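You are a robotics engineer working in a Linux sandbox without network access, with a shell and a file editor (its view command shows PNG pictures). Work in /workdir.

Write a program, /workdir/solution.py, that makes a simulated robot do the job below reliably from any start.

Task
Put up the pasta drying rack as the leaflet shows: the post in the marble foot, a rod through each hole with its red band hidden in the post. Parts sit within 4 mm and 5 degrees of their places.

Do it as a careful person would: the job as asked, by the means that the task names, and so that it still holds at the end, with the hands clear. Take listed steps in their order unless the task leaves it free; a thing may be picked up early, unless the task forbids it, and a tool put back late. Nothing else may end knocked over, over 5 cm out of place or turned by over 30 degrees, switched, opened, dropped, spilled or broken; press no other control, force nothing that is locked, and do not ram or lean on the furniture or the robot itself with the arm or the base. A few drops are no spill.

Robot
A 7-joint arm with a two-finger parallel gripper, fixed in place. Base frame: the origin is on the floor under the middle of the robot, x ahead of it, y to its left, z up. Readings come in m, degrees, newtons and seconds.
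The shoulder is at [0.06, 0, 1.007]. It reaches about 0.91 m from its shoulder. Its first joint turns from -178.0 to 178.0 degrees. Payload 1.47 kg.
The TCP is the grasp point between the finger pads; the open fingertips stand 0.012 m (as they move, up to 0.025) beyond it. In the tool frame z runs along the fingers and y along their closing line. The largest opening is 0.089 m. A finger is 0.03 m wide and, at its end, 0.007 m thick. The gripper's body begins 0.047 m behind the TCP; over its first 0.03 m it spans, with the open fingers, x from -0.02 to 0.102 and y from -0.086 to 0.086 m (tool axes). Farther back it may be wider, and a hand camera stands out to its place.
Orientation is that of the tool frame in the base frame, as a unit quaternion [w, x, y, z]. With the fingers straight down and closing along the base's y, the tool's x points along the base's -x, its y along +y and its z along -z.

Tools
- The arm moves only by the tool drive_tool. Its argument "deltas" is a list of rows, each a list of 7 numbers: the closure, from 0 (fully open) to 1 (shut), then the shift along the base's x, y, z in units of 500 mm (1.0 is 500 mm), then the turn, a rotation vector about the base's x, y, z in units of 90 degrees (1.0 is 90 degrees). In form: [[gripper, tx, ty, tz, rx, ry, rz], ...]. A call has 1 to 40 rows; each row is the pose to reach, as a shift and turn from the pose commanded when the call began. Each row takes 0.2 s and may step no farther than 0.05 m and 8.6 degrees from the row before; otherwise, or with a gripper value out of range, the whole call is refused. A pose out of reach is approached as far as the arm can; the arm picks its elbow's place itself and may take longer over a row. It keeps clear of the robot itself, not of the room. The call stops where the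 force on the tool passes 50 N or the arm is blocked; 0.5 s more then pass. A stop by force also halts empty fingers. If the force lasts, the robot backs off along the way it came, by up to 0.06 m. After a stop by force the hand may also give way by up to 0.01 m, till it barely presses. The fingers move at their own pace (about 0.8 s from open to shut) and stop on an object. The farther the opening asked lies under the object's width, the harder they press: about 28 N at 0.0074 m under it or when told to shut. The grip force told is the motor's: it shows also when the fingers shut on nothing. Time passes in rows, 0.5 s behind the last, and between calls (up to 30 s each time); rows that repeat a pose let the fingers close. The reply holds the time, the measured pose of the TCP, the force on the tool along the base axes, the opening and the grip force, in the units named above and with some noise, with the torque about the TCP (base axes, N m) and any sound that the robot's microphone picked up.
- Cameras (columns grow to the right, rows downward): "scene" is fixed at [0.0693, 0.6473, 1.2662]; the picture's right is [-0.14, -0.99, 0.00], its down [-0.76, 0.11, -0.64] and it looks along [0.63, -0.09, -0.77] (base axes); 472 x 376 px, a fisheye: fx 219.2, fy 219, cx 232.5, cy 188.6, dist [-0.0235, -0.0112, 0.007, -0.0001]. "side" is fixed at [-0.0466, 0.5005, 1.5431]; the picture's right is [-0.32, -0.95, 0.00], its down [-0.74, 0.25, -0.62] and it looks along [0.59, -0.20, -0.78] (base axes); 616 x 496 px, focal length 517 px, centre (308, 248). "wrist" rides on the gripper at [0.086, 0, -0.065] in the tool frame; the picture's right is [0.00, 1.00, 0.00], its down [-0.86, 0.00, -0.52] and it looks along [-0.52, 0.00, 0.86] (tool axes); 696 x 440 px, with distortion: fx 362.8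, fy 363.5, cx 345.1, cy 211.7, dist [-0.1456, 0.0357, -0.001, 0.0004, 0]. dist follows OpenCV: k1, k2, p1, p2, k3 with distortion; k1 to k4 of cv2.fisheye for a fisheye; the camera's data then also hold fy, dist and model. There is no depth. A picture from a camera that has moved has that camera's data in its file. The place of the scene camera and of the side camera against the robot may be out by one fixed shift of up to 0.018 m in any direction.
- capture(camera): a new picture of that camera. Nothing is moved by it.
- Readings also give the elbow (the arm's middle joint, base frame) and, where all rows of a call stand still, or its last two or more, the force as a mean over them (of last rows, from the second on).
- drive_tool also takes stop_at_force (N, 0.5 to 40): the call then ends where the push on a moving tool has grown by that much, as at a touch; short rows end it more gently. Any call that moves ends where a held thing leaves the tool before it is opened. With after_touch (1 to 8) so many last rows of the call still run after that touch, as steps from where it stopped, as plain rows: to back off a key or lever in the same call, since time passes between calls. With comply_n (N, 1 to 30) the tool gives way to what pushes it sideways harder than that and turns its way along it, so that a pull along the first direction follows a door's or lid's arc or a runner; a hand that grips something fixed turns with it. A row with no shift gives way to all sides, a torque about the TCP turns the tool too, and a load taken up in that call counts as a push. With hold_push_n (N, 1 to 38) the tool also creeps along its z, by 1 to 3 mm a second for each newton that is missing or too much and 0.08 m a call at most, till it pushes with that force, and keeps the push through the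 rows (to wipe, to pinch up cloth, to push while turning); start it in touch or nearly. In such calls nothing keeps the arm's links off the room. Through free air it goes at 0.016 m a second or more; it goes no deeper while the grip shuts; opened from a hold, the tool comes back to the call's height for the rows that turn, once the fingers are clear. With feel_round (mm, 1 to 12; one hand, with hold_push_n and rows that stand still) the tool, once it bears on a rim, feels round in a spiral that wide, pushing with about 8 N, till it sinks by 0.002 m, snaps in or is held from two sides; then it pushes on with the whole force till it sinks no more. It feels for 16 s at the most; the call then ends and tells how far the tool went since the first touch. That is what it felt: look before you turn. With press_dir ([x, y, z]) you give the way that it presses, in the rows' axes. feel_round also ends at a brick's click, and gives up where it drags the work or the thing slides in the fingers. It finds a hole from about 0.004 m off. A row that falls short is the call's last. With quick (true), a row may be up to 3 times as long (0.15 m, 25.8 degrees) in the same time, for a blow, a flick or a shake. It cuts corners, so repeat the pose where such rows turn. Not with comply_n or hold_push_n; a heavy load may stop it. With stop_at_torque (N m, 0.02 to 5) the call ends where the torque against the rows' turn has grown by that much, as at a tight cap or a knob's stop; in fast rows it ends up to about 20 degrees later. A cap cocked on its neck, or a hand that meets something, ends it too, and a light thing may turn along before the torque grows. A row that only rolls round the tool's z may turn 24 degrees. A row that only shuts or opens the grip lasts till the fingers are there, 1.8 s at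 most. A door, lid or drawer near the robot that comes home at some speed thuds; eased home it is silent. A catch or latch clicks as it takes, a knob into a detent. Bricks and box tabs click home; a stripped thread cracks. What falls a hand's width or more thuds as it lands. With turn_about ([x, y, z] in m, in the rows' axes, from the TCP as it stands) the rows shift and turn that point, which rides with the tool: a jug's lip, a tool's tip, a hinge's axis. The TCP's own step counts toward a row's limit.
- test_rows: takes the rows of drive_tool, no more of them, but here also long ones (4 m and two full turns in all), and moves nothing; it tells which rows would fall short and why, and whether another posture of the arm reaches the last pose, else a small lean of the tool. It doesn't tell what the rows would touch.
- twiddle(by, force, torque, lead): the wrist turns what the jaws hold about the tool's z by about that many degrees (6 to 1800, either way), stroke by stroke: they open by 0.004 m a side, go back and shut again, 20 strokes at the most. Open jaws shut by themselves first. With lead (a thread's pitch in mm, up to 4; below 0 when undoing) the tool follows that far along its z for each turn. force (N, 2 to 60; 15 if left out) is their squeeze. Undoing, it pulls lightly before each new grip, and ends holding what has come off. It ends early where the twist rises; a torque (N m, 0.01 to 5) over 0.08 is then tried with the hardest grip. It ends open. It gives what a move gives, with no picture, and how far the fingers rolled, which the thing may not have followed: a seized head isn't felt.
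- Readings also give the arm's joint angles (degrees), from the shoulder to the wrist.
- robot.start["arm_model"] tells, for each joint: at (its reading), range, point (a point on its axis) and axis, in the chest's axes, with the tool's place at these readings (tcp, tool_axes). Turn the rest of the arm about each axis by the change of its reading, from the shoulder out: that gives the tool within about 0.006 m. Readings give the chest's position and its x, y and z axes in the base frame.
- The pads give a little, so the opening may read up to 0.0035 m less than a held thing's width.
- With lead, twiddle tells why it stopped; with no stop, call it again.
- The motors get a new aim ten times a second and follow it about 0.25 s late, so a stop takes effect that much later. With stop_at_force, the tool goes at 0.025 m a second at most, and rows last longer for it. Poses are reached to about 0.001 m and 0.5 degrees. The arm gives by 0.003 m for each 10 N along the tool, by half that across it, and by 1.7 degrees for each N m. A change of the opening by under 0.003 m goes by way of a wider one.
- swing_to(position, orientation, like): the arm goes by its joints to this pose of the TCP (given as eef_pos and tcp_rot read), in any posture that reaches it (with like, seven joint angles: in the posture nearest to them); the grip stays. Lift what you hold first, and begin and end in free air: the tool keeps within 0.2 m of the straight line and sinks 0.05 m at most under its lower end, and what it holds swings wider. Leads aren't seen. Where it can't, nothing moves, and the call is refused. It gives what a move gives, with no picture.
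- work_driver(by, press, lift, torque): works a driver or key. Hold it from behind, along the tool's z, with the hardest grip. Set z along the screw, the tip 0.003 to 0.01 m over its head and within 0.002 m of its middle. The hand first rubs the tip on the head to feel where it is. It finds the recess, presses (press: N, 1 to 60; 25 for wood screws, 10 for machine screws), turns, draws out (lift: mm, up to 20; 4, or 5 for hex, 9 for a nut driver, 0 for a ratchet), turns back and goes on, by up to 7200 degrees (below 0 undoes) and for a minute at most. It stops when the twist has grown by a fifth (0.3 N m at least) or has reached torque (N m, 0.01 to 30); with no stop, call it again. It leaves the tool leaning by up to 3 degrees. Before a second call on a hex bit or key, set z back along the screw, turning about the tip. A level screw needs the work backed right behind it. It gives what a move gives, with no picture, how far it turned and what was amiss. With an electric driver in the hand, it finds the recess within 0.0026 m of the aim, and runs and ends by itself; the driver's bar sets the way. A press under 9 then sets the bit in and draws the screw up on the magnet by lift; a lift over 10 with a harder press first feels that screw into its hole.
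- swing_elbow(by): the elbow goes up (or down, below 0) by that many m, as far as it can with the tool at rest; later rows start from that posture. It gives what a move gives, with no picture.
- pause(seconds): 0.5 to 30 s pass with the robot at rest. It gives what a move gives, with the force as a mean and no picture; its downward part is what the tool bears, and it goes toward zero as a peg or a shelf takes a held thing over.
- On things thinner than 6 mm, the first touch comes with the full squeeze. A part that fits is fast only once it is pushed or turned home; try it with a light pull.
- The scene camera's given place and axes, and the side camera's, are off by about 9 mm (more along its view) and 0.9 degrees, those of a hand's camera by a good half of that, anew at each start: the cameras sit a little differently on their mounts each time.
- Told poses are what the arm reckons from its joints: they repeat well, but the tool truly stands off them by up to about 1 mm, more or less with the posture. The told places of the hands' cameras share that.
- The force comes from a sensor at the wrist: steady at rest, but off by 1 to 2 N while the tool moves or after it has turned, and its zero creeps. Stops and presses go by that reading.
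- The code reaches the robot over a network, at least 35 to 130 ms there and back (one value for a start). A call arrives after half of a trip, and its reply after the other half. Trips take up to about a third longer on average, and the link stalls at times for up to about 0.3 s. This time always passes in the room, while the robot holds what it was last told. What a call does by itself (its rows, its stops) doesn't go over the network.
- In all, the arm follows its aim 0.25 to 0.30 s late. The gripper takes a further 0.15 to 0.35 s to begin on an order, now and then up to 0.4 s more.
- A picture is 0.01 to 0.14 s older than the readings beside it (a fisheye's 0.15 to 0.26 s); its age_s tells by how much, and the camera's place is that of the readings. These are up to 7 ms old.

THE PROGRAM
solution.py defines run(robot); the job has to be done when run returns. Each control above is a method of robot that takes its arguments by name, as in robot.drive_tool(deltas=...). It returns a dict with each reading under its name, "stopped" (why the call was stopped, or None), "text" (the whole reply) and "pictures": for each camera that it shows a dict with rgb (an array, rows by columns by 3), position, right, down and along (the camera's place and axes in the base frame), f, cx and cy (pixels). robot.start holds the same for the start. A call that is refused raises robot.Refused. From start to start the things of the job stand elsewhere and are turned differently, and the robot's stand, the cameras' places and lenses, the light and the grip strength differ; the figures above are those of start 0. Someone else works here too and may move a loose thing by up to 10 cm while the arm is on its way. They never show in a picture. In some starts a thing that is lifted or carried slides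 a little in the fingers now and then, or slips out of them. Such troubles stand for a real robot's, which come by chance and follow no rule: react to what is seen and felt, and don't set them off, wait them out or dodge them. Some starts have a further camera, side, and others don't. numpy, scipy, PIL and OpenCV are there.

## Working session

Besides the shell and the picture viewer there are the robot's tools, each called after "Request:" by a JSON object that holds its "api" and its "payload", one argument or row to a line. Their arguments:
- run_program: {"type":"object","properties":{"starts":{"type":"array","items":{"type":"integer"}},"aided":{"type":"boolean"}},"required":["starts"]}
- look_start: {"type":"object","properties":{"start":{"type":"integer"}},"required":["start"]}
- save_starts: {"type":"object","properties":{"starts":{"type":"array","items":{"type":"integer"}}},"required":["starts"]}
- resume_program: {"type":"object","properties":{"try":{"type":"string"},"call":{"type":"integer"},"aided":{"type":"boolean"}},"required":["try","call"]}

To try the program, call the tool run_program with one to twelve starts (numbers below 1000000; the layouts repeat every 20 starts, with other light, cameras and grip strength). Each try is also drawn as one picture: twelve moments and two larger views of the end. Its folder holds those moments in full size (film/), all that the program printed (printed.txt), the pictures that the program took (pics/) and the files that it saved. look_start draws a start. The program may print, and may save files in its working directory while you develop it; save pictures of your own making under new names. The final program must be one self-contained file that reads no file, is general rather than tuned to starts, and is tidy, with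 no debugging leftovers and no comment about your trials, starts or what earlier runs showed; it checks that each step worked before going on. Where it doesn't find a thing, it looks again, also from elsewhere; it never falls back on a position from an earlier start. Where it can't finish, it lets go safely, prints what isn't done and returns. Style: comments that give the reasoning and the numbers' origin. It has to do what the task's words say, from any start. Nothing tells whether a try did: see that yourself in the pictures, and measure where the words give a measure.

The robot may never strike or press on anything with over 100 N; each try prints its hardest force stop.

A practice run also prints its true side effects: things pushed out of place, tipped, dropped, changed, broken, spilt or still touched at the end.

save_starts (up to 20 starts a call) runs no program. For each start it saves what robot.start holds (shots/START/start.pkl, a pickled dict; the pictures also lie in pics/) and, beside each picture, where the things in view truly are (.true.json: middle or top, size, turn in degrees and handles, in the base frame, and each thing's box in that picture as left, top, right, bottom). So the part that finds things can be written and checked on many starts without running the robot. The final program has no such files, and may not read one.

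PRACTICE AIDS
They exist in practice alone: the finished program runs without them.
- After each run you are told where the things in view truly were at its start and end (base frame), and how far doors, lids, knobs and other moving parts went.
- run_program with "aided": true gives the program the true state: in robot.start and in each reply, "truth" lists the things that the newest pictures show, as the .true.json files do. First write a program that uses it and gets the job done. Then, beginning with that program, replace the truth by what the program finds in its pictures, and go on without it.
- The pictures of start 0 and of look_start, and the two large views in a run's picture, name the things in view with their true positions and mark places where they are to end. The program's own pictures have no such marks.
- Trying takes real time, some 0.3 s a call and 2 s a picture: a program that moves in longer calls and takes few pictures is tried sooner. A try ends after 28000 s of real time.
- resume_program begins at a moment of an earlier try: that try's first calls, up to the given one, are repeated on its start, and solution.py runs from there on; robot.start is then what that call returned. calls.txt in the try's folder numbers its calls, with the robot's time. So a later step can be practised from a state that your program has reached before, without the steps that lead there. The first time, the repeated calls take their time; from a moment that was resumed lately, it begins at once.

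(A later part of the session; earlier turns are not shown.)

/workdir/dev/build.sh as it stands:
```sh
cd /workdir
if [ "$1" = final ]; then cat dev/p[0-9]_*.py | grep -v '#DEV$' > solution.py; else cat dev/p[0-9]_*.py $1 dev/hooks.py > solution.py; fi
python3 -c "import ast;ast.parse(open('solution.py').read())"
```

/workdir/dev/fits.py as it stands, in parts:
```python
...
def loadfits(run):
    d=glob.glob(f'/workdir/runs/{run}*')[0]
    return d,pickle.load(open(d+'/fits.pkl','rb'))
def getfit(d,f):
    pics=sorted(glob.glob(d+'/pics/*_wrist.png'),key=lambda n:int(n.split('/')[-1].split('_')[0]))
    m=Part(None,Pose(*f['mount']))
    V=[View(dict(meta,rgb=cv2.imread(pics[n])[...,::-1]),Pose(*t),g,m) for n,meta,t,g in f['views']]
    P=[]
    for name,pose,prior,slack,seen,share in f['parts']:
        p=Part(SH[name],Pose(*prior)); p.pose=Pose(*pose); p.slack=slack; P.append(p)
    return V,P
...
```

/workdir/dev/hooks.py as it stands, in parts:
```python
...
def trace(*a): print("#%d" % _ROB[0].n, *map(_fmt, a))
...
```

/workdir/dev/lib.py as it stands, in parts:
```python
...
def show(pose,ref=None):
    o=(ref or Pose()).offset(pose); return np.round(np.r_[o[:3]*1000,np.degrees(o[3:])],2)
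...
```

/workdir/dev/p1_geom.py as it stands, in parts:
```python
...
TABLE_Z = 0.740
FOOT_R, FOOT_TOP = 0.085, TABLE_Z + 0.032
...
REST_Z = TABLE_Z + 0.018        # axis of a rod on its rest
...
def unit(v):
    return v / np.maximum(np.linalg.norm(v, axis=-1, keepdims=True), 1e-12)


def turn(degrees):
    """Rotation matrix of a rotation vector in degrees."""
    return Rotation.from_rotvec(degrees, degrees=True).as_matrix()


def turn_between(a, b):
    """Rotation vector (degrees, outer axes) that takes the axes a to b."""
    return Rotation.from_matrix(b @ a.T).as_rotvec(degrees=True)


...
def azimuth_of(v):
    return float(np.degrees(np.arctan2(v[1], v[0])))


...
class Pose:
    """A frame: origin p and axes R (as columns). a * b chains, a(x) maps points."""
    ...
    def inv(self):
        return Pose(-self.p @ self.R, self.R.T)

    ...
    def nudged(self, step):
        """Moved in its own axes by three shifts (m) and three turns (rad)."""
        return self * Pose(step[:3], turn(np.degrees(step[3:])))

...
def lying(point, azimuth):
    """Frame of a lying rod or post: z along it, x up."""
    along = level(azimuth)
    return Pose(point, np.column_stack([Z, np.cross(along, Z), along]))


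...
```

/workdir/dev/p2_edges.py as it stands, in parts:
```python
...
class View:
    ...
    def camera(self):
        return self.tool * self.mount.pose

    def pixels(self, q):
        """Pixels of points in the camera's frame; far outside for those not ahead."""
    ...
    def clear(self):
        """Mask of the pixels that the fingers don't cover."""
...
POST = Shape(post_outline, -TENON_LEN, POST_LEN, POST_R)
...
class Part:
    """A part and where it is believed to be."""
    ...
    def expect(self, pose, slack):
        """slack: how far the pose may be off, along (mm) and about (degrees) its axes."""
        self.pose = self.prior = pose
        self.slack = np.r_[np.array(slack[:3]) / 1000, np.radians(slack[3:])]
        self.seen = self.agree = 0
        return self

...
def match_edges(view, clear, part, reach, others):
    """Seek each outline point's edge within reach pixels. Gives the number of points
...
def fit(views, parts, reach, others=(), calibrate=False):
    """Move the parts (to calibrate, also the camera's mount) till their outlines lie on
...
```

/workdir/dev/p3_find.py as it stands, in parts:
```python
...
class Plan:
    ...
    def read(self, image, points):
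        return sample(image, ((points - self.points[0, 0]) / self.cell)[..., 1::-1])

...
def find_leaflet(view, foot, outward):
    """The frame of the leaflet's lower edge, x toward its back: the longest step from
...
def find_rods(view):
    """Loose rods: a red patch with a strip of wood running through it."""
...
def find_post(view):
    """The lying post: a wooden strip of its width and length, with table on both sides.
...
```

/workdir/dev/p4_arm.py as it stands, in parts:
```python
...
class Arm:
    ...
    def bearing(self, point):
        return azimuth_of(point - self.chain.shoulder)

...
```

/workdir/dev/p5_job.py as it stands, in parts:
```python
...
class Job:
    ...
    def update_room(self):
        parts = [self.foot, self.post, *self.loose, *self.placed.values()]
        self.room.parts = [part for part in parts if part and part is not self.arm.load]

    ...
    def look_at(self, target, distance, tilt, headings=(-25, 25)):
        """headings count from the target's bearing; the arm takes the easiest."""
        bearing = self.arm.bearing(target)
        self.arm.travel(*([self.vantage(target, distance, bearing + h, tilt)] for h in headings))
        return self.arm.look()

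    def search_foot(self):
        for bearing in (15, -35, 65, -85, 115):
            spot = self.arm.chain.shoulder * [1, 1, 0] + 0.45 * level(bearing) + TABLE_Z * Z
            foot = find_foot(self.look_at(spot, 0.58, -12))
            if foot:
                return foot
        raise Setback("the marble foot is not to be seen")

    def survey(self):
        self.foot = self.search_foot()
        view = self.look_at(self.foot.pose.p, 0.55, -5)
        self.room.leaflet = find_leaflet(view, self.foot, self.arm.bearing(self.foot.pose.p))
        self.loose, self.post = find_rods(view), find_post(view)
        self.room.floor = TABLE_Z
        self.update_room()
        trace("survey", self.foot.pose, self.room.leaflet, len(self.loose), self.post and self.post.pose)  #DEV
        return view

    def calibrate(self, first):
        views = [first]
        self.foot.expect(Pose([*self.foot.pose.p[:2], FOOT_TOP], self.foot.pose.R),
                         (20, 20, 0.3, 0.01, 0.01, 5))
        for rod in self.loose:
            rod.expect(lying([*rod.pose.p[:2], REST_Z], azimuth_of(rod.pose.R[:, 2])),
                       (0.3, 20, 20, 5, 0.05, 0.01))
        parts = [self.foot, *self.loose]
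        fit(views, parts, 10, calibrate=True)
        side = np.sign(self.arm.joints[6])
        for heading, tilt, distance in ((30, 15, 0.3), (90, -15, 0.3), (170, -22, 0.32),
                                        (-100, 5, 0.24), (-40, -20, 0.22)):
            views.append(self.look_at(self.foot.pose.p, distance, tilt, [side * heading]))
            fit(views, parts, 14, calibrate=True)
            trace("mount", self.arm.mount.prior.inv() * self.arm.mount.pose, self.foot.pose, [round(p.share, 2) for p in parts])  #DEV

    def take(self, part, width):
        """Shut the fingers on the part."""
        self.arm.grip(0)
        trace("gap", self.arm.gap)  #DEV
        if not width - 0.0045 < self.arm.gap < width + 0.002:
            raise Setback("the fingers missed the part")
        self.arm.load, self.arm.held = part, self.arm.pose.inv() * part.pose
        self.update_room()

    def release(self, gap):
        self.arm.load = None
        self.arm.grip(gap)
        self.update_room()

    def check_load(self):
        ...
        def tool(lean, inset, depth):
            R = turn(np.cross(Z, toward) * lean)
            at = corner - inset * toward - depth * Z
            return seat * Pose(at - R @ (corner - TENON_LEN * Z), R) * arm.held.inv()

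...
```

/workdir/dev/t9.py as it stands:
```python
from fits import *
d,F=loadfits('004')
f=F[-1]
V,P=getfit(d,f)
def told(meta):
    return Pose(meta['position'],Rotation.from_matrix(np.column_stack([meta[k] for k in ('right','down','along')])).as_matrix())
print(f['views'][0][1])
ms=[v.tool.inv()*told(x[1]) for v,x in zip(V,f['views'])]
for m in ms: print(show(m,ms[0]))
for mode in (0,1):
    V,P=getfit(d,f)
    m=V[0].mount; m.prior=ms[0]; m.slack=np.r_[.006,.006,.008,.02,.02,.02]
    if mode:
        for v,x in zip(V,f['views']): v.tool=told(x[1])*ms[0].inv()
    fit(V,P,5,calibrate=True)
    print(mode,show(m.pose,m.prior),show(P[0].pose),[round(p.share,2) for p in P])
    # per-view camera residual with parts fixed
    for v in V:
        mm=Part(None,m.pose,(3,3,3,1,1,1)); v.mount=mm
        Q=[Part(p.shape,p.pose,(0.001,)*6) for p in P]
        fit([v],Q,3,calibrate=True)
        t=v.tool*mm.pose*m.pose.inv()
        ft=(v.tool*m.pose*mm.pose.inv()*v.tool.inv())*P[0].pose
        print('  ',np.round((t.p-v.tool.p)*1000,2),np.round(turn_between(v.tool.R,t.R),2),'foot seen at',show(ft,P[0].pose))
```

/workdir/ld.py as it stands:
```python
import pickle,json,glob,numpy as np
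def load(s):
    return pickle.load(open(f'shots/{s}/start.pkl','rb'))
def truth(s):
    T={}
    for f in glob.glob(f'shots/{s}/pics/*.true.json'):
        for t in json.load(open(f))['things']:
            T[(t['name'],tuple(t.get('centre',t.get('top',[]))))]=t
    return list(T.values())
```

```bash
cd /workdir && cat >> dev/t9.py <<'E'
from ld import *
for t in truth(2): print(t)
for p in P: print(np.round(p.pose.p*1000,1), round(azimuth_of(p.pose.R[:,2]),2))
print('world diffs')
V,P=getfit(d,f)
nom=Pose([0.086,0,-0.065],ms[0].R)
print(ms[0].p)
for v,x in zip(V,f['views']):
    t=told(x[1])*Pose(np.mean([m.p for m in ms],0),ms[0].R).inv()
    print(np.round(v.tool.p,4),np.round((t.p-v.tool.p)*1000,2),np.round(turn_between(v.tool.R,t.R),2))
E
python3 dev/t9.py | tail -42 | cut -c1-260; python3 - <<'E'
import pickle
L=pickle.load(open('/workdir/runs/003_start16/log.pkl','rb'))
print(type(L),len(L))
for l in L[:12]:
    print(type(l), l[0] if isinstance(l,tuple) else '', {k:v for k,v in (l[-1] if isinstance(l,tuple) else l).items() if k in('eef_pos','tcp_rot','time_s','name')})
E
```

```text
   [ 0.44  0.73 -0.09] [-0.06 -0.09  0.18] foot seen at [-0.6  -0.73  0.03  0.06  0.09 -0.18]
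   [0.44 0.62 0.14] [0.   0.03 0.  ] foot seen at [-0.32 -0.63 -0.13 -0.   -0.03 -0.  ]
   [-0.57  0.34  0.33] [-0.09 -0.13 -0.06] foot seen at [ 0.08  0.08 -0.46  0.09  0.13  0.06]
   [-0.71  0.21  0.77] [ 0.05 -0.26  0.14] foot seen at [ 0.02 -0.33 -0.75 -0.05  0.26 -0.14]
   [-1.33 -0.47 -0.76] [ 0.01 -0.41 -0.02] foot seen at [ 0.47  0.44  1.02 -0.01  0.41  0.02]
1 [-0.88 -4.93 -9.01 -0.14  0.09  0.68] [513.46  11.75 771.74   0.     0.     0.09] [np.float64(0.98), np.float64(0.98), np.float64(0.99), np.float64(0.97), np.float64(0.96), np.float64(0.92), np.float64(0.98), np.float64(0.94), np.float64(0.95)]
   [-0.38 -1.03 -0.48] [ 0.07 -0.06 -0.1 ] foot seen at [-0.13  0.65  0.35 -0.07  0.06  0.1 ]
   [ 0.07 -0.2  -0.72] [ 0.11 -0.06  0.16] foot seen at [-0.16 -0.35  0.57 -0.11  0.06 -0.16]
   [0.43 0.66 0.34] [-0.08  0.04  0.03] foot seen at [-0.31 -0.39 -0.37  0.08 -0.04 -0.03]
   [-0.41  0.68  0.29] [-0.13 -0.08 -0.06] foot seen at [ 0.13 -0.14 -0.38  0.13  0.08  0.06]
   [-1.1   0.88  0.78] [-0.14 -0.43  0.16] foot seen at [-0.05 -0.52 -0.81  0.14  0.43 -0.16]
   [-1.03 -0.2  -0.51] [-0.06 -0.35  0.01] foot seen at [ 0.31  0.33  0.77  0.06  0.35 -0.01]
{'name': 'rack post', 'centre': [0.462, -0.345, 0.758], 'size': [0.036, 0.036, 0.282], 'yaw': -90.0, 'tilt': 90, 'foot_top_z': [0.735, 0.781], 'box': [200, 79, 254, 91]}
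{'name': 'drying rod', 'centre': [0.48, 0.304, 0.758], 'size': [0.012, 0.012, 0.26], 'yaw': -115.0, 'tilt': 90, 'foot_top_z': [0.751, 0.765], 'box': [159, 167, 211, 207]}
{'name': 'drying rod', 'centre': [0.461, 0.263, 0.758], 'size': [0.012, 0.012, 0.26], 'yaw': -115.0, 'tilt': 90, 'foot_top_z': [0.751, 0.765], 'box': [166, 159, 219, 198]}
{'name': 'drying rod', 'centre': [0.441, 0.222, 0.758], 'size': [0.012, 0.012, 0.26], 'yaw': -115.0, 'tilt': 90, 'foot_top_z': [0.751, 0.765], 'box': [173, 153, 227, 189]}
{'name': 'drying rod', 'centre': [0.422, 0.181, 0.758], 'size': [0.012, 0.012, 0.26], 'yaw': -115.0, 'tilt': 90, 'foot_top_z': [0.751, 0.765], 'box': [181, 145, 235, 181]}
{'name': 'drying rod', 'centre': [0.401, -0.139, 0.758], 'size': [0.012, 0.012, 0.26], 'yaw': -81.0, 'tilt': 90, 'foot_top_z': [0.751, 0.765], 'box': [202, 107, 258, 111]}
{'name': 'drying rod', 'centre': [0.408, -0.183, 0.758], 'size': [0.012, 0.012, 0.26], 'yaw': -81.0, 'tilt': 90, 'foot_top_z': [0.751, 0.765], 'box': [203, 101, 258, 105]}
{'name': 'drying rod', 'centre': [0.415, -0.227, 0.758], 'size': [0.012, 0.012, 0.26], 'yaw': -81.0, 'tilt': 90, 'foot_top_z': [0.751, 0.765], 'box': [205, 97, 256, 99]}
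{'name': 'drying rod', 'centre': [0.422, -0.272, 0.758], 'size': [0.012, 0.012, 0.26], 'yaw': -81.0, 'tilt': 90, 'foot_top_z': [0.751, 0.765], 'box': [206, 91, 256, 95]}
{'name': 'marble foot', 'centre': [0.515, 0.01, 0.756], 'size': [0.17, 0.17, 0.032], 'yaw': -90.0, 'tilt': 0, 'foot_top_z': [0.74, 0.772], 'box': [177, 113, 217, 144]}
{'name': 'rod rest', 'centre': [0.412, -0.206, 0.748], 'size': [0.17, 0.184, 0.016], 'yaw': -81.0, 'tilt': 0, 'foot_top_z': [0.74, 0.756], 'box': [209, 93, 249, 114]}
{'name': 'leaflet', 'centre': [0.77, 0.002, 0.873], 'size': [0.42, 0.193, 0.265], 'yaw': -100.0, 'tilt': 0, 'foot_top_z': [0.74, 1.005], 'box': [84, 52, 191, 166]}
{'name': 'rod rest', 'centre': [0.451, 0.241, 0.748], 'size': [0.17, 0.184, 0.016], 'yaw': -115.0, 'tilt': 0, 'foot_top_z': [0.74, 0.756], 'box': [164, 149, 228, 206]}
[513.5  11.7 771.7] -29.25
[ 398.5 -137.1  758.2] 9.19
[ 405.8 -181.5  758.1] 9.19
[ 413.1 -225.7  757.9] 9.18
[420.7 184.  758.3] 154.44
[ 420.5 -269.8  757.9] 9.17
[440.  224.8 758.3] 154.51
[459.3 265.8 758.3] 154.53
[478.7 307.1 758.3] 154.45
world diffs
[ 0.0866  0.0004 -0.0658]
[ 0.4328 -0.0281  1.2109] [-0.11  0.24  0.09] [-0.  0.  0.]
[ 0.4497 -0.0294  0.9592] [0.28 0.62 0.27] [ 0.08  0.01 -0.  ]
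[0.5136 0.0349 0.9735] [-0.    0.35 -0.13] [ 0.02 -0.12 -0.08]
[0.4625 0.0194 0.9889] [ 0.24  0.78 -0.  ] [-0.01 -0.18 -0.05]
[0.5148 0.0254 0.9183] [-0.2   0.42 -0.1 ] [ 0.21 -0.11 -0.01]
[ 0.552  -0.0203  0.8907] [-0.69  0.81 -0.25] [ 0.06 -0.04 -0.09]
<class 'list'> 26
<class 'tuple'> hand {}
<class 'tuple'> hand {}
<class 'tuple'> hand {}
<class 'tuple'> fing {}
<class 'tuple'> fing {}
<class 'tuple'> fing {}
<class 'tuple'> fing {}
<class 'tuple'> o {}
<class 'tuple'> f {}
<class 'tuple'> f {}
<class 'tuple'> f {}
<class 'tuple'> f {}
```

```bash
cd /workdir && python3 - <<'E'
import pickle,numpy as np
np.set_printoptions(precision=5,suppress=True,linewidth=200)
L=pickle.load(open('/workdir/runs/003_start16/log.pkl','rb'))
print([type(x) for x in L[0]])
for l in L[:9]:
    print(l[0], {k:v for k,v in l[1].items() if k in('eef_pos','tcp_rot','time_s','joint angles')})
    if len(l)>2: print('    ',l[2].get('position'),l[2].get('along'),l[2].get('right'))
print(L[3][1].get('text'))
E
```

```text
[<class 'str'>, <class 'dict'>, <class 'dict'>]
hand {'time_s': 4.0, 'eef_pos': [0.1995, 0.3763, 1.0358], 'tcp_rot': [-0.072, -0.202, 0.92, 0.329], 'joint angles': [55.4, -30.7, -0.7, 144.1, 42.8, 53.2, -172.5]}
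     None None None
hand {'time_s': 7.8, 'eef_pos': [0.1996, 0.3763, 1.0358], 'tcp_rot': [-0.283, 0.509, 0.792, 0.182], 'joint angles': [54.2, -30.7, 0.4, 144.1, 43.4, 53.4, -82.7]}
     None None None
hand {'time_s': 11.7, 'eef_pos': [0.1993, 0.3765, 1.0358], 'tcp_rot': [-0.328, 0.92, 0.202, -0.07], 'joint angles': [53.2, -30.8, 1.3, 144.2, 43.9, 53.6, 6.8]}
     None None None
fing {'time_s': 13.3, 'eef_pos': [0.1993, 0.3765, 1.0358], 'tcp_rot': [-0.328, 0.92, 0.202, -0.07], 'joint angles': [53.2, -30.8, 1.3, 144.2, 43.9, 53.6, 6.8]}
     None None None
fing {'time_s': 15.2, 'eef_pos': [0.1997, 0.3764, 1.0356], 'tcp_rot': [-0.33, 0.92, 0.202, -0.071], 'joint angles': [53.2, -30.7, 1.1, 144.1, 44.0, 53.7, 6.6]}
     None None None
fing {'time_s': 16.8, 'eef_pos': [0.1997, 0.3764, 1.0356], 'tcp_rot': [-0.33, 0.92, 0.202, -0.071], 'joint angles': [53.2, -30.7, 1.1, 144.1, 44.0, 53.7, 6.6]}
     None None None
fing {'time_s': 18.7, 'eef_pos': [0.1997, 0.3764, 1.0356], 'tcp_rot': [-0.33, 0.92, 0.202, -0.071], 'joint angles': [53.2, -30.7, 1.1, 144.1, 44.0, 53.7, 6.6]}
     None None None
o {'time_s': 24.1, 'eef_pos': [0.4576, -0.037, 1.1816], 'tcp_rot': [-0.127, 0.172, 0.976, 0.023], 'joint angles': [0.7, 2.7, -8.8, 76.2, 4.0, 115.7, -166.8]}
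     None None None
f {'time_s': 26.9, 'eef_pos': [0.4849, -0.0475, 0.9836], 'tcp_rot': [-0.127, 0.172, 0.976, 0.023], 'joint angles': [0.1, 3.3, -8.4, 108.5, 3.6, 82.9, -169.2]}
     None None None
time_s: 13.3
eef_pos: [0.1993, 0.3765, 1.0358]
tcp_rot: [-0.328, 0.92, 0.202, -0.07]
wrist_force: [-0.1, 3.9, -3.1]
mean force: [0.05, 3.93, -3.08]
moment: [-0.26, 0.08, 0.05]
finger_gap: 0.0137
grip_force: 0.1
joint angles: [53.2, -30.8, 1.3, 144.2, 43.9, 53.6, 6.8]
elbow: [-0.004, -0.083, 1.2859]
joints allow a turn about the tool's z of: [180.0, -260.0]
chest position: [-0.0001, -0.0, 1.0072]
chest axes: [[1.0, 0.0, 0.0], [0.0, 1.0, 0.0], [0.0, 0.0, 1.0]]
```

```bash
cd /workdir
python3 - <<'E'
import re
s=open('dev/p5_job.py').read()
a=s.index('    def survey(self):'); b=s.index('    def take(self')
s=s[:a]+'''    def survey(self):
        """Find the foot, the leaflet and the loose parts; gives the views taken."""
        self.foot = self.search_foot()
        outward = self.arm.bearing(self.foot.pose.p)
        self.loose, self.post, views = [], None, []
        for ahead, aside in ((0, 0), (-0.08, -0.28), (-0.08, 0.28), (0.05, -0.4), (0.05, 0.4),
                             (-0.25, -0.4), (-0.25, 0.4)):
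            spot = self.foot.pose.p + turn(Z * outward) @ [ahead, aside, 0]
            view = self.look_at(spot, 0.55, -5)
            views.append(view)
            self.room.leaflet = self.room.leaflet or find_leaflet(view, self.foot, outward)
            self.post = self.post or find_post(view)
            for rod in find_rods(view):
                if all(known.distance(rod.pose.p) > 0.016 for known in self.loose):
                    self.loose.append(rod)
            if self.post and len(self.loose) >= 8:
                break
        self.room.floor = TABLE_Z
        self.update_room()
        trace("survey", self.foot.pose, self.room.leaflet, len(self.loose), self.post and self.post.pose)  #DEV
        return views

    def calibrate(self, views):
        self.foot.expect(Pose([*self.foot.pose.p[:2], FOOT_TOP], self.foot.pose.R),
                         (20, 20, 0.3, 0.01, 0.01, 5))
        for rod in self.loose:
            rod.expect(lying([*rod.pose.p[:2], REST_Z], azimuth_of(rod.pose.R[:, 2])),
                       (0.3, 20, 20, 5, 0.05, 0.01))
        parts = [self.foot, *self.loose]
        views, later = views[:1], views[1:]
        fit(views, parts, 10, calibrate=True)
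        side = np.sign(self.arm.joints[6])
        for heading, tilt, distance in ((30, 15, 0.3), (90, -15, 0.3), (170, -22, 0.32),
                                        (-100, 5, 0.24), (-40, -20, 0.22)):
            views.append(self.look_at(self.foot.pose.p, distance, tilt, [side * heading]))
            fit(views, parts, 14, calibrate=True)
            trace("mount", self.arm.mount.prior.inv() * self.arm.mount.pose, self.foot.pose, [round(p.share, 2) for p in parts])  #DEV
        fit(views + later, parts, 6, calibrate=True)
        trace("mount", self.arm.mount.prior.inv() * self.arm.mount.pose, self.foot.pose, [round(p.share, 2) for p in parts])  #DEV

'''+s[b:]
open('dev/p5_job.py','w').write(s)
E
sh dev/build.sh
```

```text
(no output)
```

Request:
{"api": "run_program", "payload": {
  "starts": [2]
}}

```text
start 2: the program ran to its end; ended at 90 s after 61 calls; force stops 0; side effects: none; picture: runs/005_start2/film.png
truly, at the start (base frame, m): rack post middle [0.462, -0.345, 0.758], turned -90.0 degrees; drying rod middle [0.48, 0.304, 0.758], turned -115.0 degrees; drying rod middle [0.461, 0.263, 0.758], turned -115.0 degrees; drying rod middle [0.441, 0.222, 0.758], turned -115.0 degrees; drying rod middle [0.422, 0.181, 0.758], turned -115.0 degrees; drying rod middle [0.401, -0.139, 0.758], turned -81.0 degrees; drying rod middle [0.408, -0.183, 0.758], turned -81.0 degrees; drying rod middle [0.415, -0.227, 0.758], turned -81.0 degrees; drying rod middle [0.422, -0.272, 0.758], turned -81.0 degrees; marble foot middle [0.515, 0.01, 0.756], turned -90.0 degrees; rod rest middle [0.412, -0.206, 0.748], turned -81.0 degrees; leaflet middle [0.77, 0.002, 0.873], turned -100.0 degrees; rod rest middle [0.451, 0.241, 0.748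], turned -115.0 degrees
truly, at the end (base frame, m): rack post middle [0.515, 0.01, 0.889], turned -89.0 degrees; drying rod middle [0.48, 0.304, 0.758], turned -115.0 degrees; drying rod middle [0.461, 0.263, 0.758], turned -115.0 degrees; drying rod middle [0.441, 0.222, 0.758], turned -115.0 degrees; drying rod middle [0.422, 0.181, 0.758], turned -115.0 degrees; drying rod middle [0.401, -0.139, 0.758], turned -81.0 degrees; drying rod middle [0.408, -0.183, 0.758], turned -81.0 degrees; drying rod middle [0.415, -0.227, 0.758], turned -81.0 degrees; drying rod middle [0.422, -0.272, 0.758], turned -81.0 degrees; marble foot middle [0.515, 0.01, 0.756], turned -90.0 degrees; rod rest middle [0.451, 0.241, 0.748], turned -115.0 degrees; leaflet middle [0.77, 0.002, 0.873], turned -100.0 degrees; rod rest middle [0.412, -0.206, 0.748], turned -81.0 degrees
 83 0 108 147] 1
#9 survey <520.1 16.2 763.8 | -0.00 0.00 0.73> <670.6 -4.9 740.0 | 0.00 0.00 -7.99> 8 <353.1 -344.1 753.2 | 120.04 16.55 118.77>
#9 travel 0 0.11 [-5 -22 -2 144 11 47 132] 1
#12 mount <0.1 -5.1 -9.7 | -0.34 -0.22 0.14> <514.9 10.9 772.0 | -0.00 0.00 0.44> [1 1 1 1 0.99 0.97 0.94 0.93 0.88]
#12 travel 0 0.05 [-14 -1 25 117 -15 67 106] 1
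#15 mount <-0.0 -6.5 -9.8 | -0.29 -0.17 0.77> <512.6 10.4 771.8 | -0.00 0.00 -0.42> [1 0.99 1 0.89 0.99 0.99 0.96 0.93 0.88]
#15 travel 0 0.15 [7 -29 -2 147 -10 40 20] 1
#18 mount <-0.7 -6.3 -9.6 | -0.27 -0.09 0.89> <512.8 10.5 771.8 | -0.00 0.00 -0.48> [1 0.99 1 0.95 0.99 0.97 0.94 0.92 0.95]
#18 travel 0 0.15 [-45 2 51 123 -7 56 -71] 1
#21 mount <-1.1 -5.8 -9.5 | -0.21 -0.03 0.88> <513.0 10.8 771.4 | 0.00 0.00 -0.64> [0.97 0.98 1 1 0.98 0.97 0.94 0.91 0.95]
#21 travel 0 0.14 [-15 22 10 99 7 75 -149] 1
#24 mount <-1.5 -6.6 -8.7 | -0.30 -0.00 0.98> <513.2 11.0 771.0 | 0.00 0.00 -0.36> [0.98 0.99 0.99 0.96 0.98 0.98 0.95 0.93 0.94]
#24 mount <-1.0 -6.9 -7.0 | -0.34 -0.02 0.38> <513.5 11.0 770.8 | 0.00 0.00 0.30> [0.9 0.95 0.9 0.89 0.83 0.88 0.89 0.85 0.85]
#24 travel 1 0.03 [-31 8 -6 107 1 63 -129] 1
#27 post [0.4609 -0.3435 0.7561] 0.1055 0.9497
#27 tilt -35 [0.49 0.89]
#27 tilt -25 [0.47 0.94]
#27 tilt -15 [0.46 1.12]
#27 tilt -5 [0.45 1.33]
#27 tilt 5 [0.44 1.56]
#28 travel 0 0.49 [-25 45 -9 75 -12 89 149] 1
#31 gap 0.0348
#33 held <0.5 -0.7 -0.2 | -0.01 -0.01 0.05> 51 0.9804
#36 held <-0.0 -0.0 0.0 | -0.00 -0.05 -0.14> 51 0.9608
#36 travel 0 0.74 [-23 -20 19 150 92 25 85] 2
#40 held <-0.5 -0.1 0.2 | -0.01 -0.01 0.05> 51 0.9412
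#42 above [-4.938 -3.389 5.951] <1.8 -0.3 32.4 | -6.96 -7.19 0.09> [-0.79 -0.5 -1.88]
#43 stopped: stopped in row 11: the force on the tool changed by as much as was asked; the commanded po [1.0, -0.2, -0.3]
#43 False
#44 touch [-3.953 -3.546 -1.333] <0.9 -0.5 25.1 | -6.98 -7.04 0.09> [0.82 -0.09 -0.33]
#45 True
#46 corner [0.485 0.6076 -1.771] <-3.6 3.9 24.8 | -7.48 -7.21 0.11> [-0.65 2.29 -0.7]
#47 True
#48 down [1.323 -0.3225 -3.338] <-4.5 3.1 23.3 | -7.68 -7.24 0.22> [-0.67 2.23 3.71]
#49 True
#50 upright [0.8289 0.5022 -5.675] <-0.9 0.6 18.4 | -0.25 -0.00 -0.31> [0.85 0.07 -1.69]
#51 True
#52 home [2.614 -0.7003 -23.63] <-2.4 -0.7 0.3 | -0.11 0.53 -0.16> [-2.08 0.21 10.05]
#54 travel 0 0.29 [21 -28 0 134 -24 62 -111] 2
#58 travel 0 0.09 [66 3 -44 100 -20 86 -65] 1
#61 stands <2.0 1.0 -0.0 | 0.10 -0.75 0.36> 0.856 <511.1 9.6 769.7 | 0.00 0.00 0.30> 0.9841
real 164 cpu 5 pics 14
```

```bash
cd /workdir && python3 dev/fits.py 005 | tail -8 | cut -c1-200; python3 dev/fits.py 005 2 1.4 36 40 61a
```

```text
21 [2, 4, 5, 6, 7] [('foot', 471, 0.97), ('rod_', 206, 0.98), ('rod_', 202, 1.0), ('rod_', 200, 0.99), ('rod_', 232, 0.98), ('rod_', 268, 0.97), ('rod_', 295, 0.94), ('rod_', 274, 0.91), ('rod_', 201,
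24 [2, 4, 5, 6, 7, 8] [('foot', 577, 0.98), ('rod_', 262, 0.99), ('rod_', 242, 0.99), ('rod_', 235, 0.96), ('rod_', 250, 0.98), ('rod_', 284, 0.98), ('rod_', 310, 0.95), ('rod_', 282, 0.93), ('rod_', 
24 [2, 4, 5, 6, 7, 8, 3] [('foot', 656, 0.9), ('rod_', 338, 0.95), ('rod_', 319, 0.9), ('rod_', 310, 0.89), ('rod_', 326, 0.83), ('rod_', 355, 0.88), ('rod_', 366, 0.89), ('rod_', 326, 0.85), ('rod_',
27 [9] [('post', 199, 0.95), ('post', 199, 0.95), ('post', 199, 0.95), ('post', 199, 0.94), ('post', 199, 0.94), ('post', 199, 0.95), ('post', 199, 0.94), ('post', 199, 0.95)]
33 [10] [('post', 51, 0.98)]
36 [11] [('post', 51, 0.96)]
40 [12] [('post', 51, 0.94)]
61 [13, 14] [('post', 389, 0.86), ('foot', 63, 0.98)]
```

View /workdir/pics/m.png

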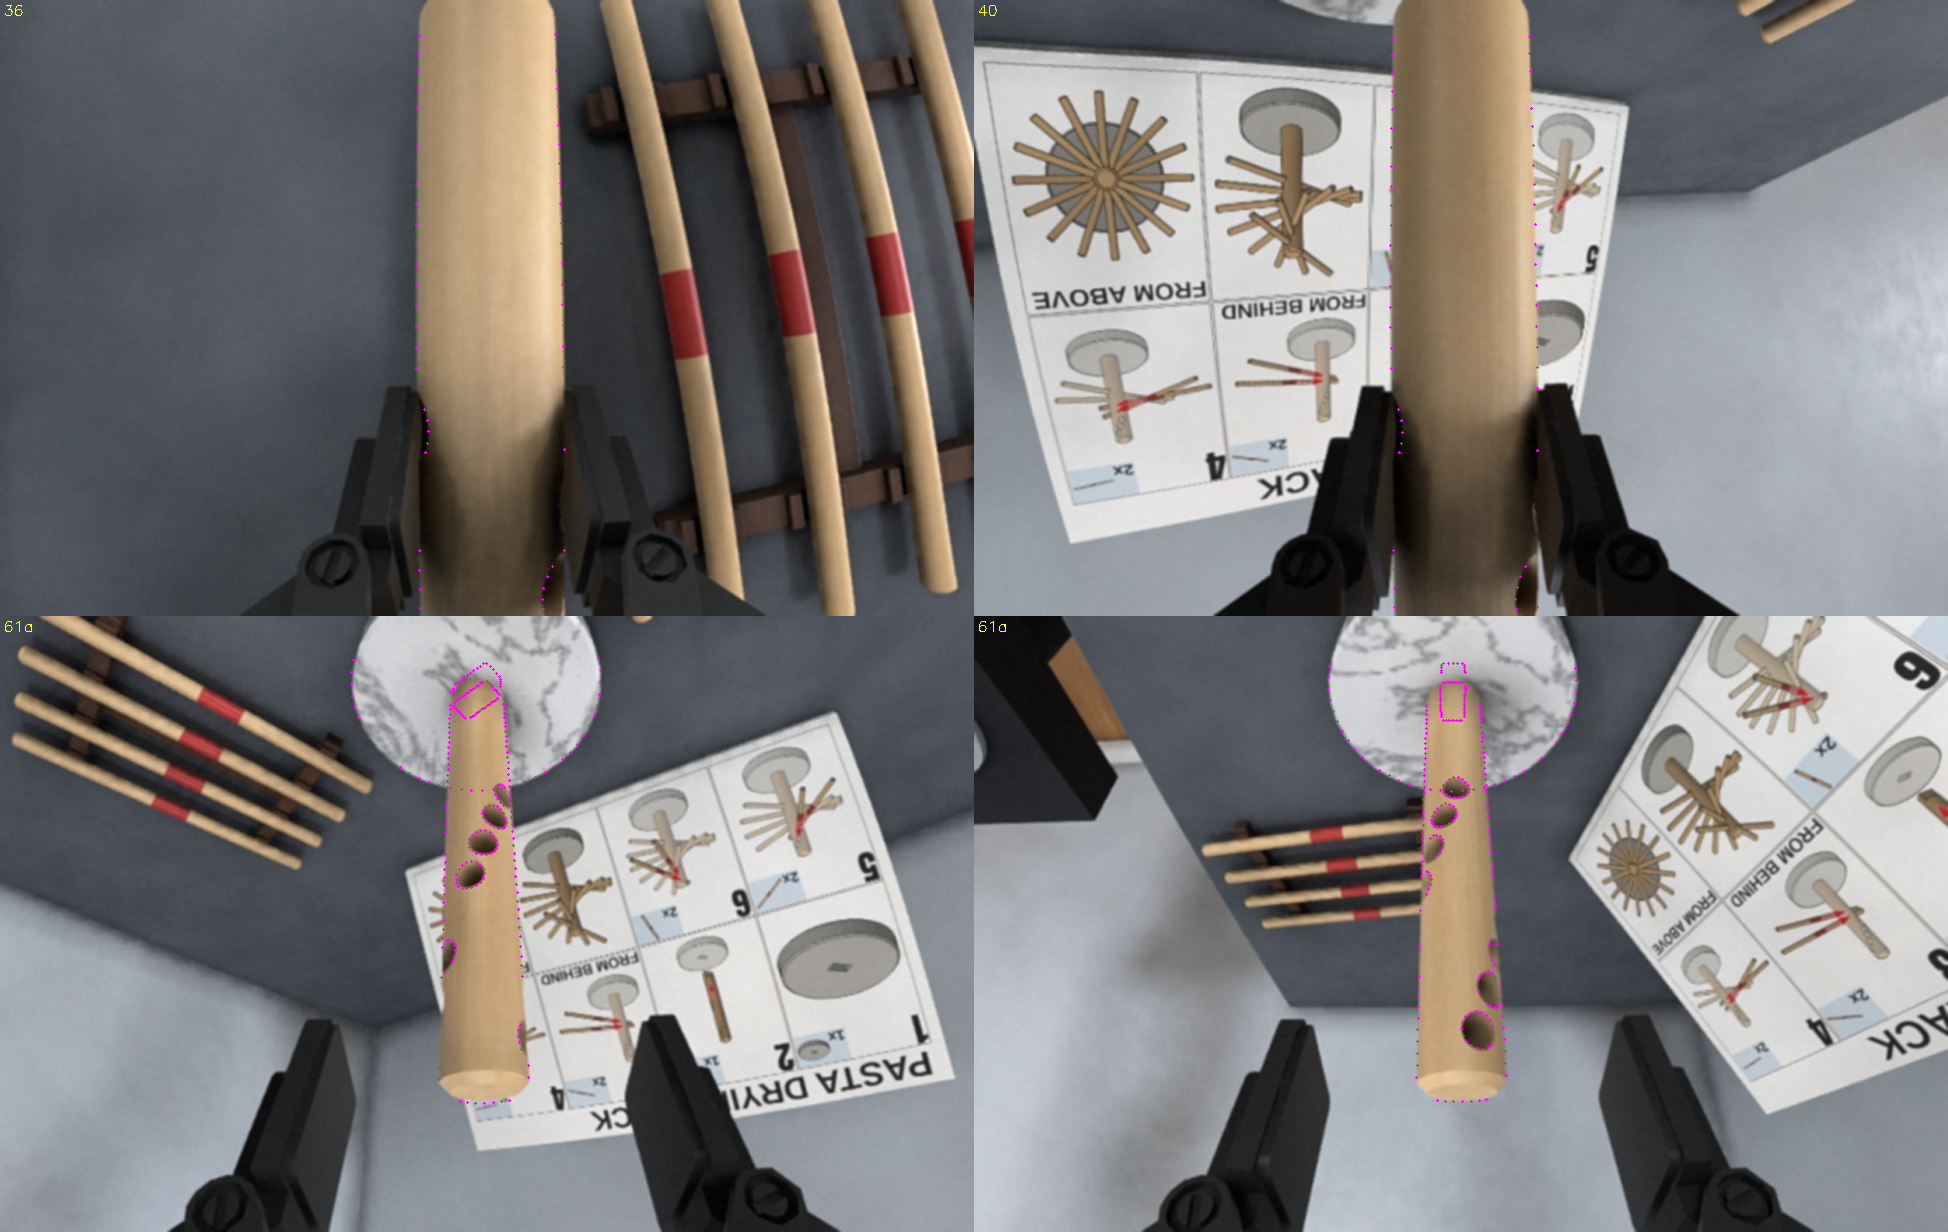

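```bash
cd /workdir && cat > dev/ba.py <<'E'
from fits import *
from scipy.optimize import least_squares
def told(meta):
    return Pose(meta['position'],Rotation.from_matrix(np.column_stack([meta[k] for k in ('right','down','along')])).as_matrix())
def corr(view,part,others=()):
    # per-view: returns model points, image points and normals
    tc=view.camera.inv()*part.pose
    rows=part.shape.outline(tc.inv().p)
    out=[]
    cl=view.clear()
    for r in rows:
        p=Part(part.shape._replace(outline=lambda e:r[None]),part.pose)
        n,d,s=match_edges(view,cl,p,2,[o for o in others if o is not part])
        if len(d) and abs(d[0])<1.5:
            at=view.pixels(tc(r[:3])); al=view.pixels(tc(r[:3]+1e-5*r[3:6]))-at; ou=view.pixels(tc(r[:3]+1e-5*r[6:9]))-at
            nn=unit(al)[::-1]*[1,-1]; nn*=np.sign(nn@ou)
            out.append(np.r_[r[:3],at+d[0]*nn,nn,r[9]])
    return np.array(out).reshape(-1,8)
def gather(run,calls):
    d,F=loadfits(run); data=[]; parts=None
    for c in calls:
        f=[f for f in F if f['call']==c][-1]
        V,P=getfit(d,f)
        if parts is None: parts=list(P); idx=list(range(len(P)))
        else: parts.append(P[0]); idx=[len(parts)-1,0]
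        for v,x in zip(V,f['views']):
            m0=v.mount.pose
            v.mount=Part(None,m0,(3,3,3,1,1,1))
            Q=[Part(p.shape,p.pose,(0.3,.3,.3,.1,.1,.1)) for p in P]
            oth=[q for q in Q if q.shape is POST]
            fit([v],Q,4,oth,calibrate=True)
            data.append((v,told(x[1]),[(i,corr(v,q,oth)) for i,q in zip(idx,Q)]))
    return data,parts,m0
if __name__=='__main__':
  data,parts,m0=gather(sys.argv[1],list(map(int,sys.argv[2:])))
  nom=data[0][0].tool.inv()*data[0][1]
  f0,c0,d0=data[0][0].focal.copy(),data[0][0].centre.copy(),data[0][0].dist.copy()
  nP,nV=len(parts),len(data)
  for name,mode,si,sv in (('tool',0,1e-4,1e-3),('cam',1,1e-4,1e-3),('tool+intr',0,1,1e-3),('cam+intr',1,1,1e-3),('tool+views',0,1e-4,1),('cam+views',1,1e-4,1),('cam+views+intr',1,1,1)):
    sig=np.r_[[.01]*3,[.02]*3,np.array([10,10,10,10,.02,.02])*si,0.3,np.concatenate([p.slack for p in parts]),np.tile([.0005]*3+[.002]*3,nV)*sv]
    def res(u,pr=False):
        x=u*sig; r=[]
        M=m0.nudged(x[:6]); PP=[p.prior.nudged(x[13+6*i:19+6*i]) for i,p in enumerate(parts)]
        for j,(v,tc,cs) in enumerate(data):
            v.focal=f0+x[6:8]; v.centre=c0+x[8:10]; v.dist=d0+np.r_[x[10:12],0,0,0]
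            T=(tc*nom.inv() if mode else v.tool); e=x[13+6*nP+6*j:][:6]
            T=Pose(T.p+e[:3],turn(np.degrees(e[3:]))@T.R)
            C=(T*M).inv()
            r.append(np.concatenate([np.sum((v.pixels((C*PP[i])(c[:,:3]))-c[:,3:5])*c[:,5:7],1)+x[12] for i,c in cs]))
            if pr and sv==1: print('   ',np.round(e[:3]*1000,2),np.round(np.degrees(e[3:]),2),round(r[-1].std(),2))
        if pr: print(name,'rms',np.concatenate(r).std().round(3),'mount',show(M,nom),'intr',x[6:13],'\n   foot',show(PP[0]),'last',show(PP[-1]))
        return np.r_[np.concatenate(r),u*0.5]
    u=least_squares(res,np.zeros(len(sig)),method='lm').x; res(u,True)
E
time python3 dev/ba.py 005 24 61
```

```text
tool rms 0.696 mount [-0.69 -6.51 -6.48 -0.14 -0.04  0.48] intr [ 0.0004 -0.0002  0.0001  0.0001  0.      0.     -0.1663] 
   foot [513.29  11.04 770.12   0.     0.02   0.01] last [ 511.75   10.17  770.54   -1.07   -0.09 -179.49]
cam rms 0.623 mount [ 0.14 -5.45 -7.39 -0.19 -0.08  0.69] intr [ 0.0005 -0.0004  0.0001  0.0001  0.      0.     -0.1486] 
   foot [513.47  11.75 770.83   0.01   0.02  -0.1 ] last [ 512.     10.76  771.29   -0.85   -0.07 -179.46]
tool+intr rms 0.602 mount [-1.14 -5.68 -9.1  -0.4   0.3   0.54] intr [ 1.8794  1.7049  1.912   2.6013  0.0055 -0.0003 -0.1722] 
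   foot [513.22  10.97 770.41   0.     0.02   0.06] last [ 511.52   10.49  771.04   -1.01    0.06 -179.59]
cam+intr rms 0.531 mount [-0.18 -4.66 -8.66 -0.49  0.18  0.81] intr [ 0.7196 -0.1017  1.5922  2.7759  0.0046 -0.0004 -0.1454] 
   foot [513.44  11.67 770.95   0.01   0.02  -0.14] last [ 511.89   11.12  771.71   -0.74    0.11 -179.6 ]
    [-0.33  0.12  0.18] [-0.18 -0.16 -0.17] 0.18
    [ 0.14  0.15 -0.27] [-0.1  -0.09  0.09] 0.33
    [0.09 0.06 0.11] [-0.17 -0.25  0.1 ] 0.27
    [0.03 0.32 0.23] [-0.14 -0.41  0.06] 0.21
    [-0.15 -0.13 -0.16] [-0.08 -0.37  0.19] 0.32
    [-0.45  0.01 -0.58] [-0.14 -0.31 -0.02] 0.29
    [-0.85 -0.63  0.31] [-0.39  0.1  -0.09] 0.21
    [0.94 0.1  0.64] [ 0.01 -0.27  0.03] 0.38
    [0.6  0.02 0.15] [ 0.   -0.27  0.07] 0.25
tool+views rms 0.265 mount [-2.23 -5.34 -8.84 -0.11  0.2   0.63] intr [-0.      0.     -0.      0.      0.      0.     -0.0663] 
   foot [514.07  10.59 771.42   0.     0.01   0.14] last [ 513.97   10.83  772.6    -0.31    0.12 -179.14]
    [-0.49 -0.01 -0.24] [-0.28 -0.04 -0.12] 0.18
    [ 0.09 -0.15 -0.17] [-0.15 -0.07  0.07] 0.33
    [0.05 0.29 0.12] [-0.21 -0.18  0.05] 0.26
    [-0.16  0.42  0.24] [-0.18 -0.31  0.01] 0.21
    [ 0.22  0.08 -0.02] [-0.18 -0.35  0.18] 0.32
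    [-0.23 -0.13 -0.75] [-0.19 -0.23  0.07] 0.29
    [-0.86 -0.64  0.12] [-0.35  0.06 -0.1 ] 0.21
    [0.69 0.1  0.47] [ 0.09 -0.23  0.01] 0.38
    [0.7  0.05 0.46] [-0.09 -0.24  0.08] 0.25
cam+views rms 0.264 mount [-1.55 -5.43 -9.07 -0.3   0.2   0.7 ] intr [-0.      0.     -0.      0.      0.      0.     -0.0653] 
   foot [514.06  11.14 771.48   0.     0.01   0.13] last [ 513.95   11.32  772.68   -0.25    0.19 -179.2 ]
    [-0.3   0.16 -0.39] [-0.27 -0.08 -0.12] 0.18
    [-0.21 -0.08 -0.18] [-0.17 -0.11  0.03] 0.33
    [0.03 0.2  0.11] [-0.23 -0.17  0.03] 0.26
    [-0.16  0.48  0.16] [-0.22 -0.31  0.  ] 0.21
    [ 0.32  0.23 -0.02] [-0.17 -0.33  0.17] 0.32
    [-0.46 -0.07 -0.68] [-0.13 -0.23  0.07] 0.28
    [-0.58 -0.88  0.26] [-0.31  0.1  -0.1 ] 0.21
    [0.59 0.04 0.48] [ 0.05 -0.26  0.01] 0.38
    [ 0.77 -0.08  0.51] [-0.12 -0.2   0.09] 0.25
cam+views+intr rms 0.263 mount [-1.57 -4.57 -8.71 -0.35  0.12  0.8 ] intr [-0.5546 -0.7837 -0.3993  1.1074  0.0005  0.0001 -0.0651] 
   foot [514.03  11.09 771.62   0.     0.01   0.04] last [ 513.89   11.28  773.14   -0.22    0.29 -179.27]
real	0m23.446s
user	0m24.106s
sys	0m0.184s
```

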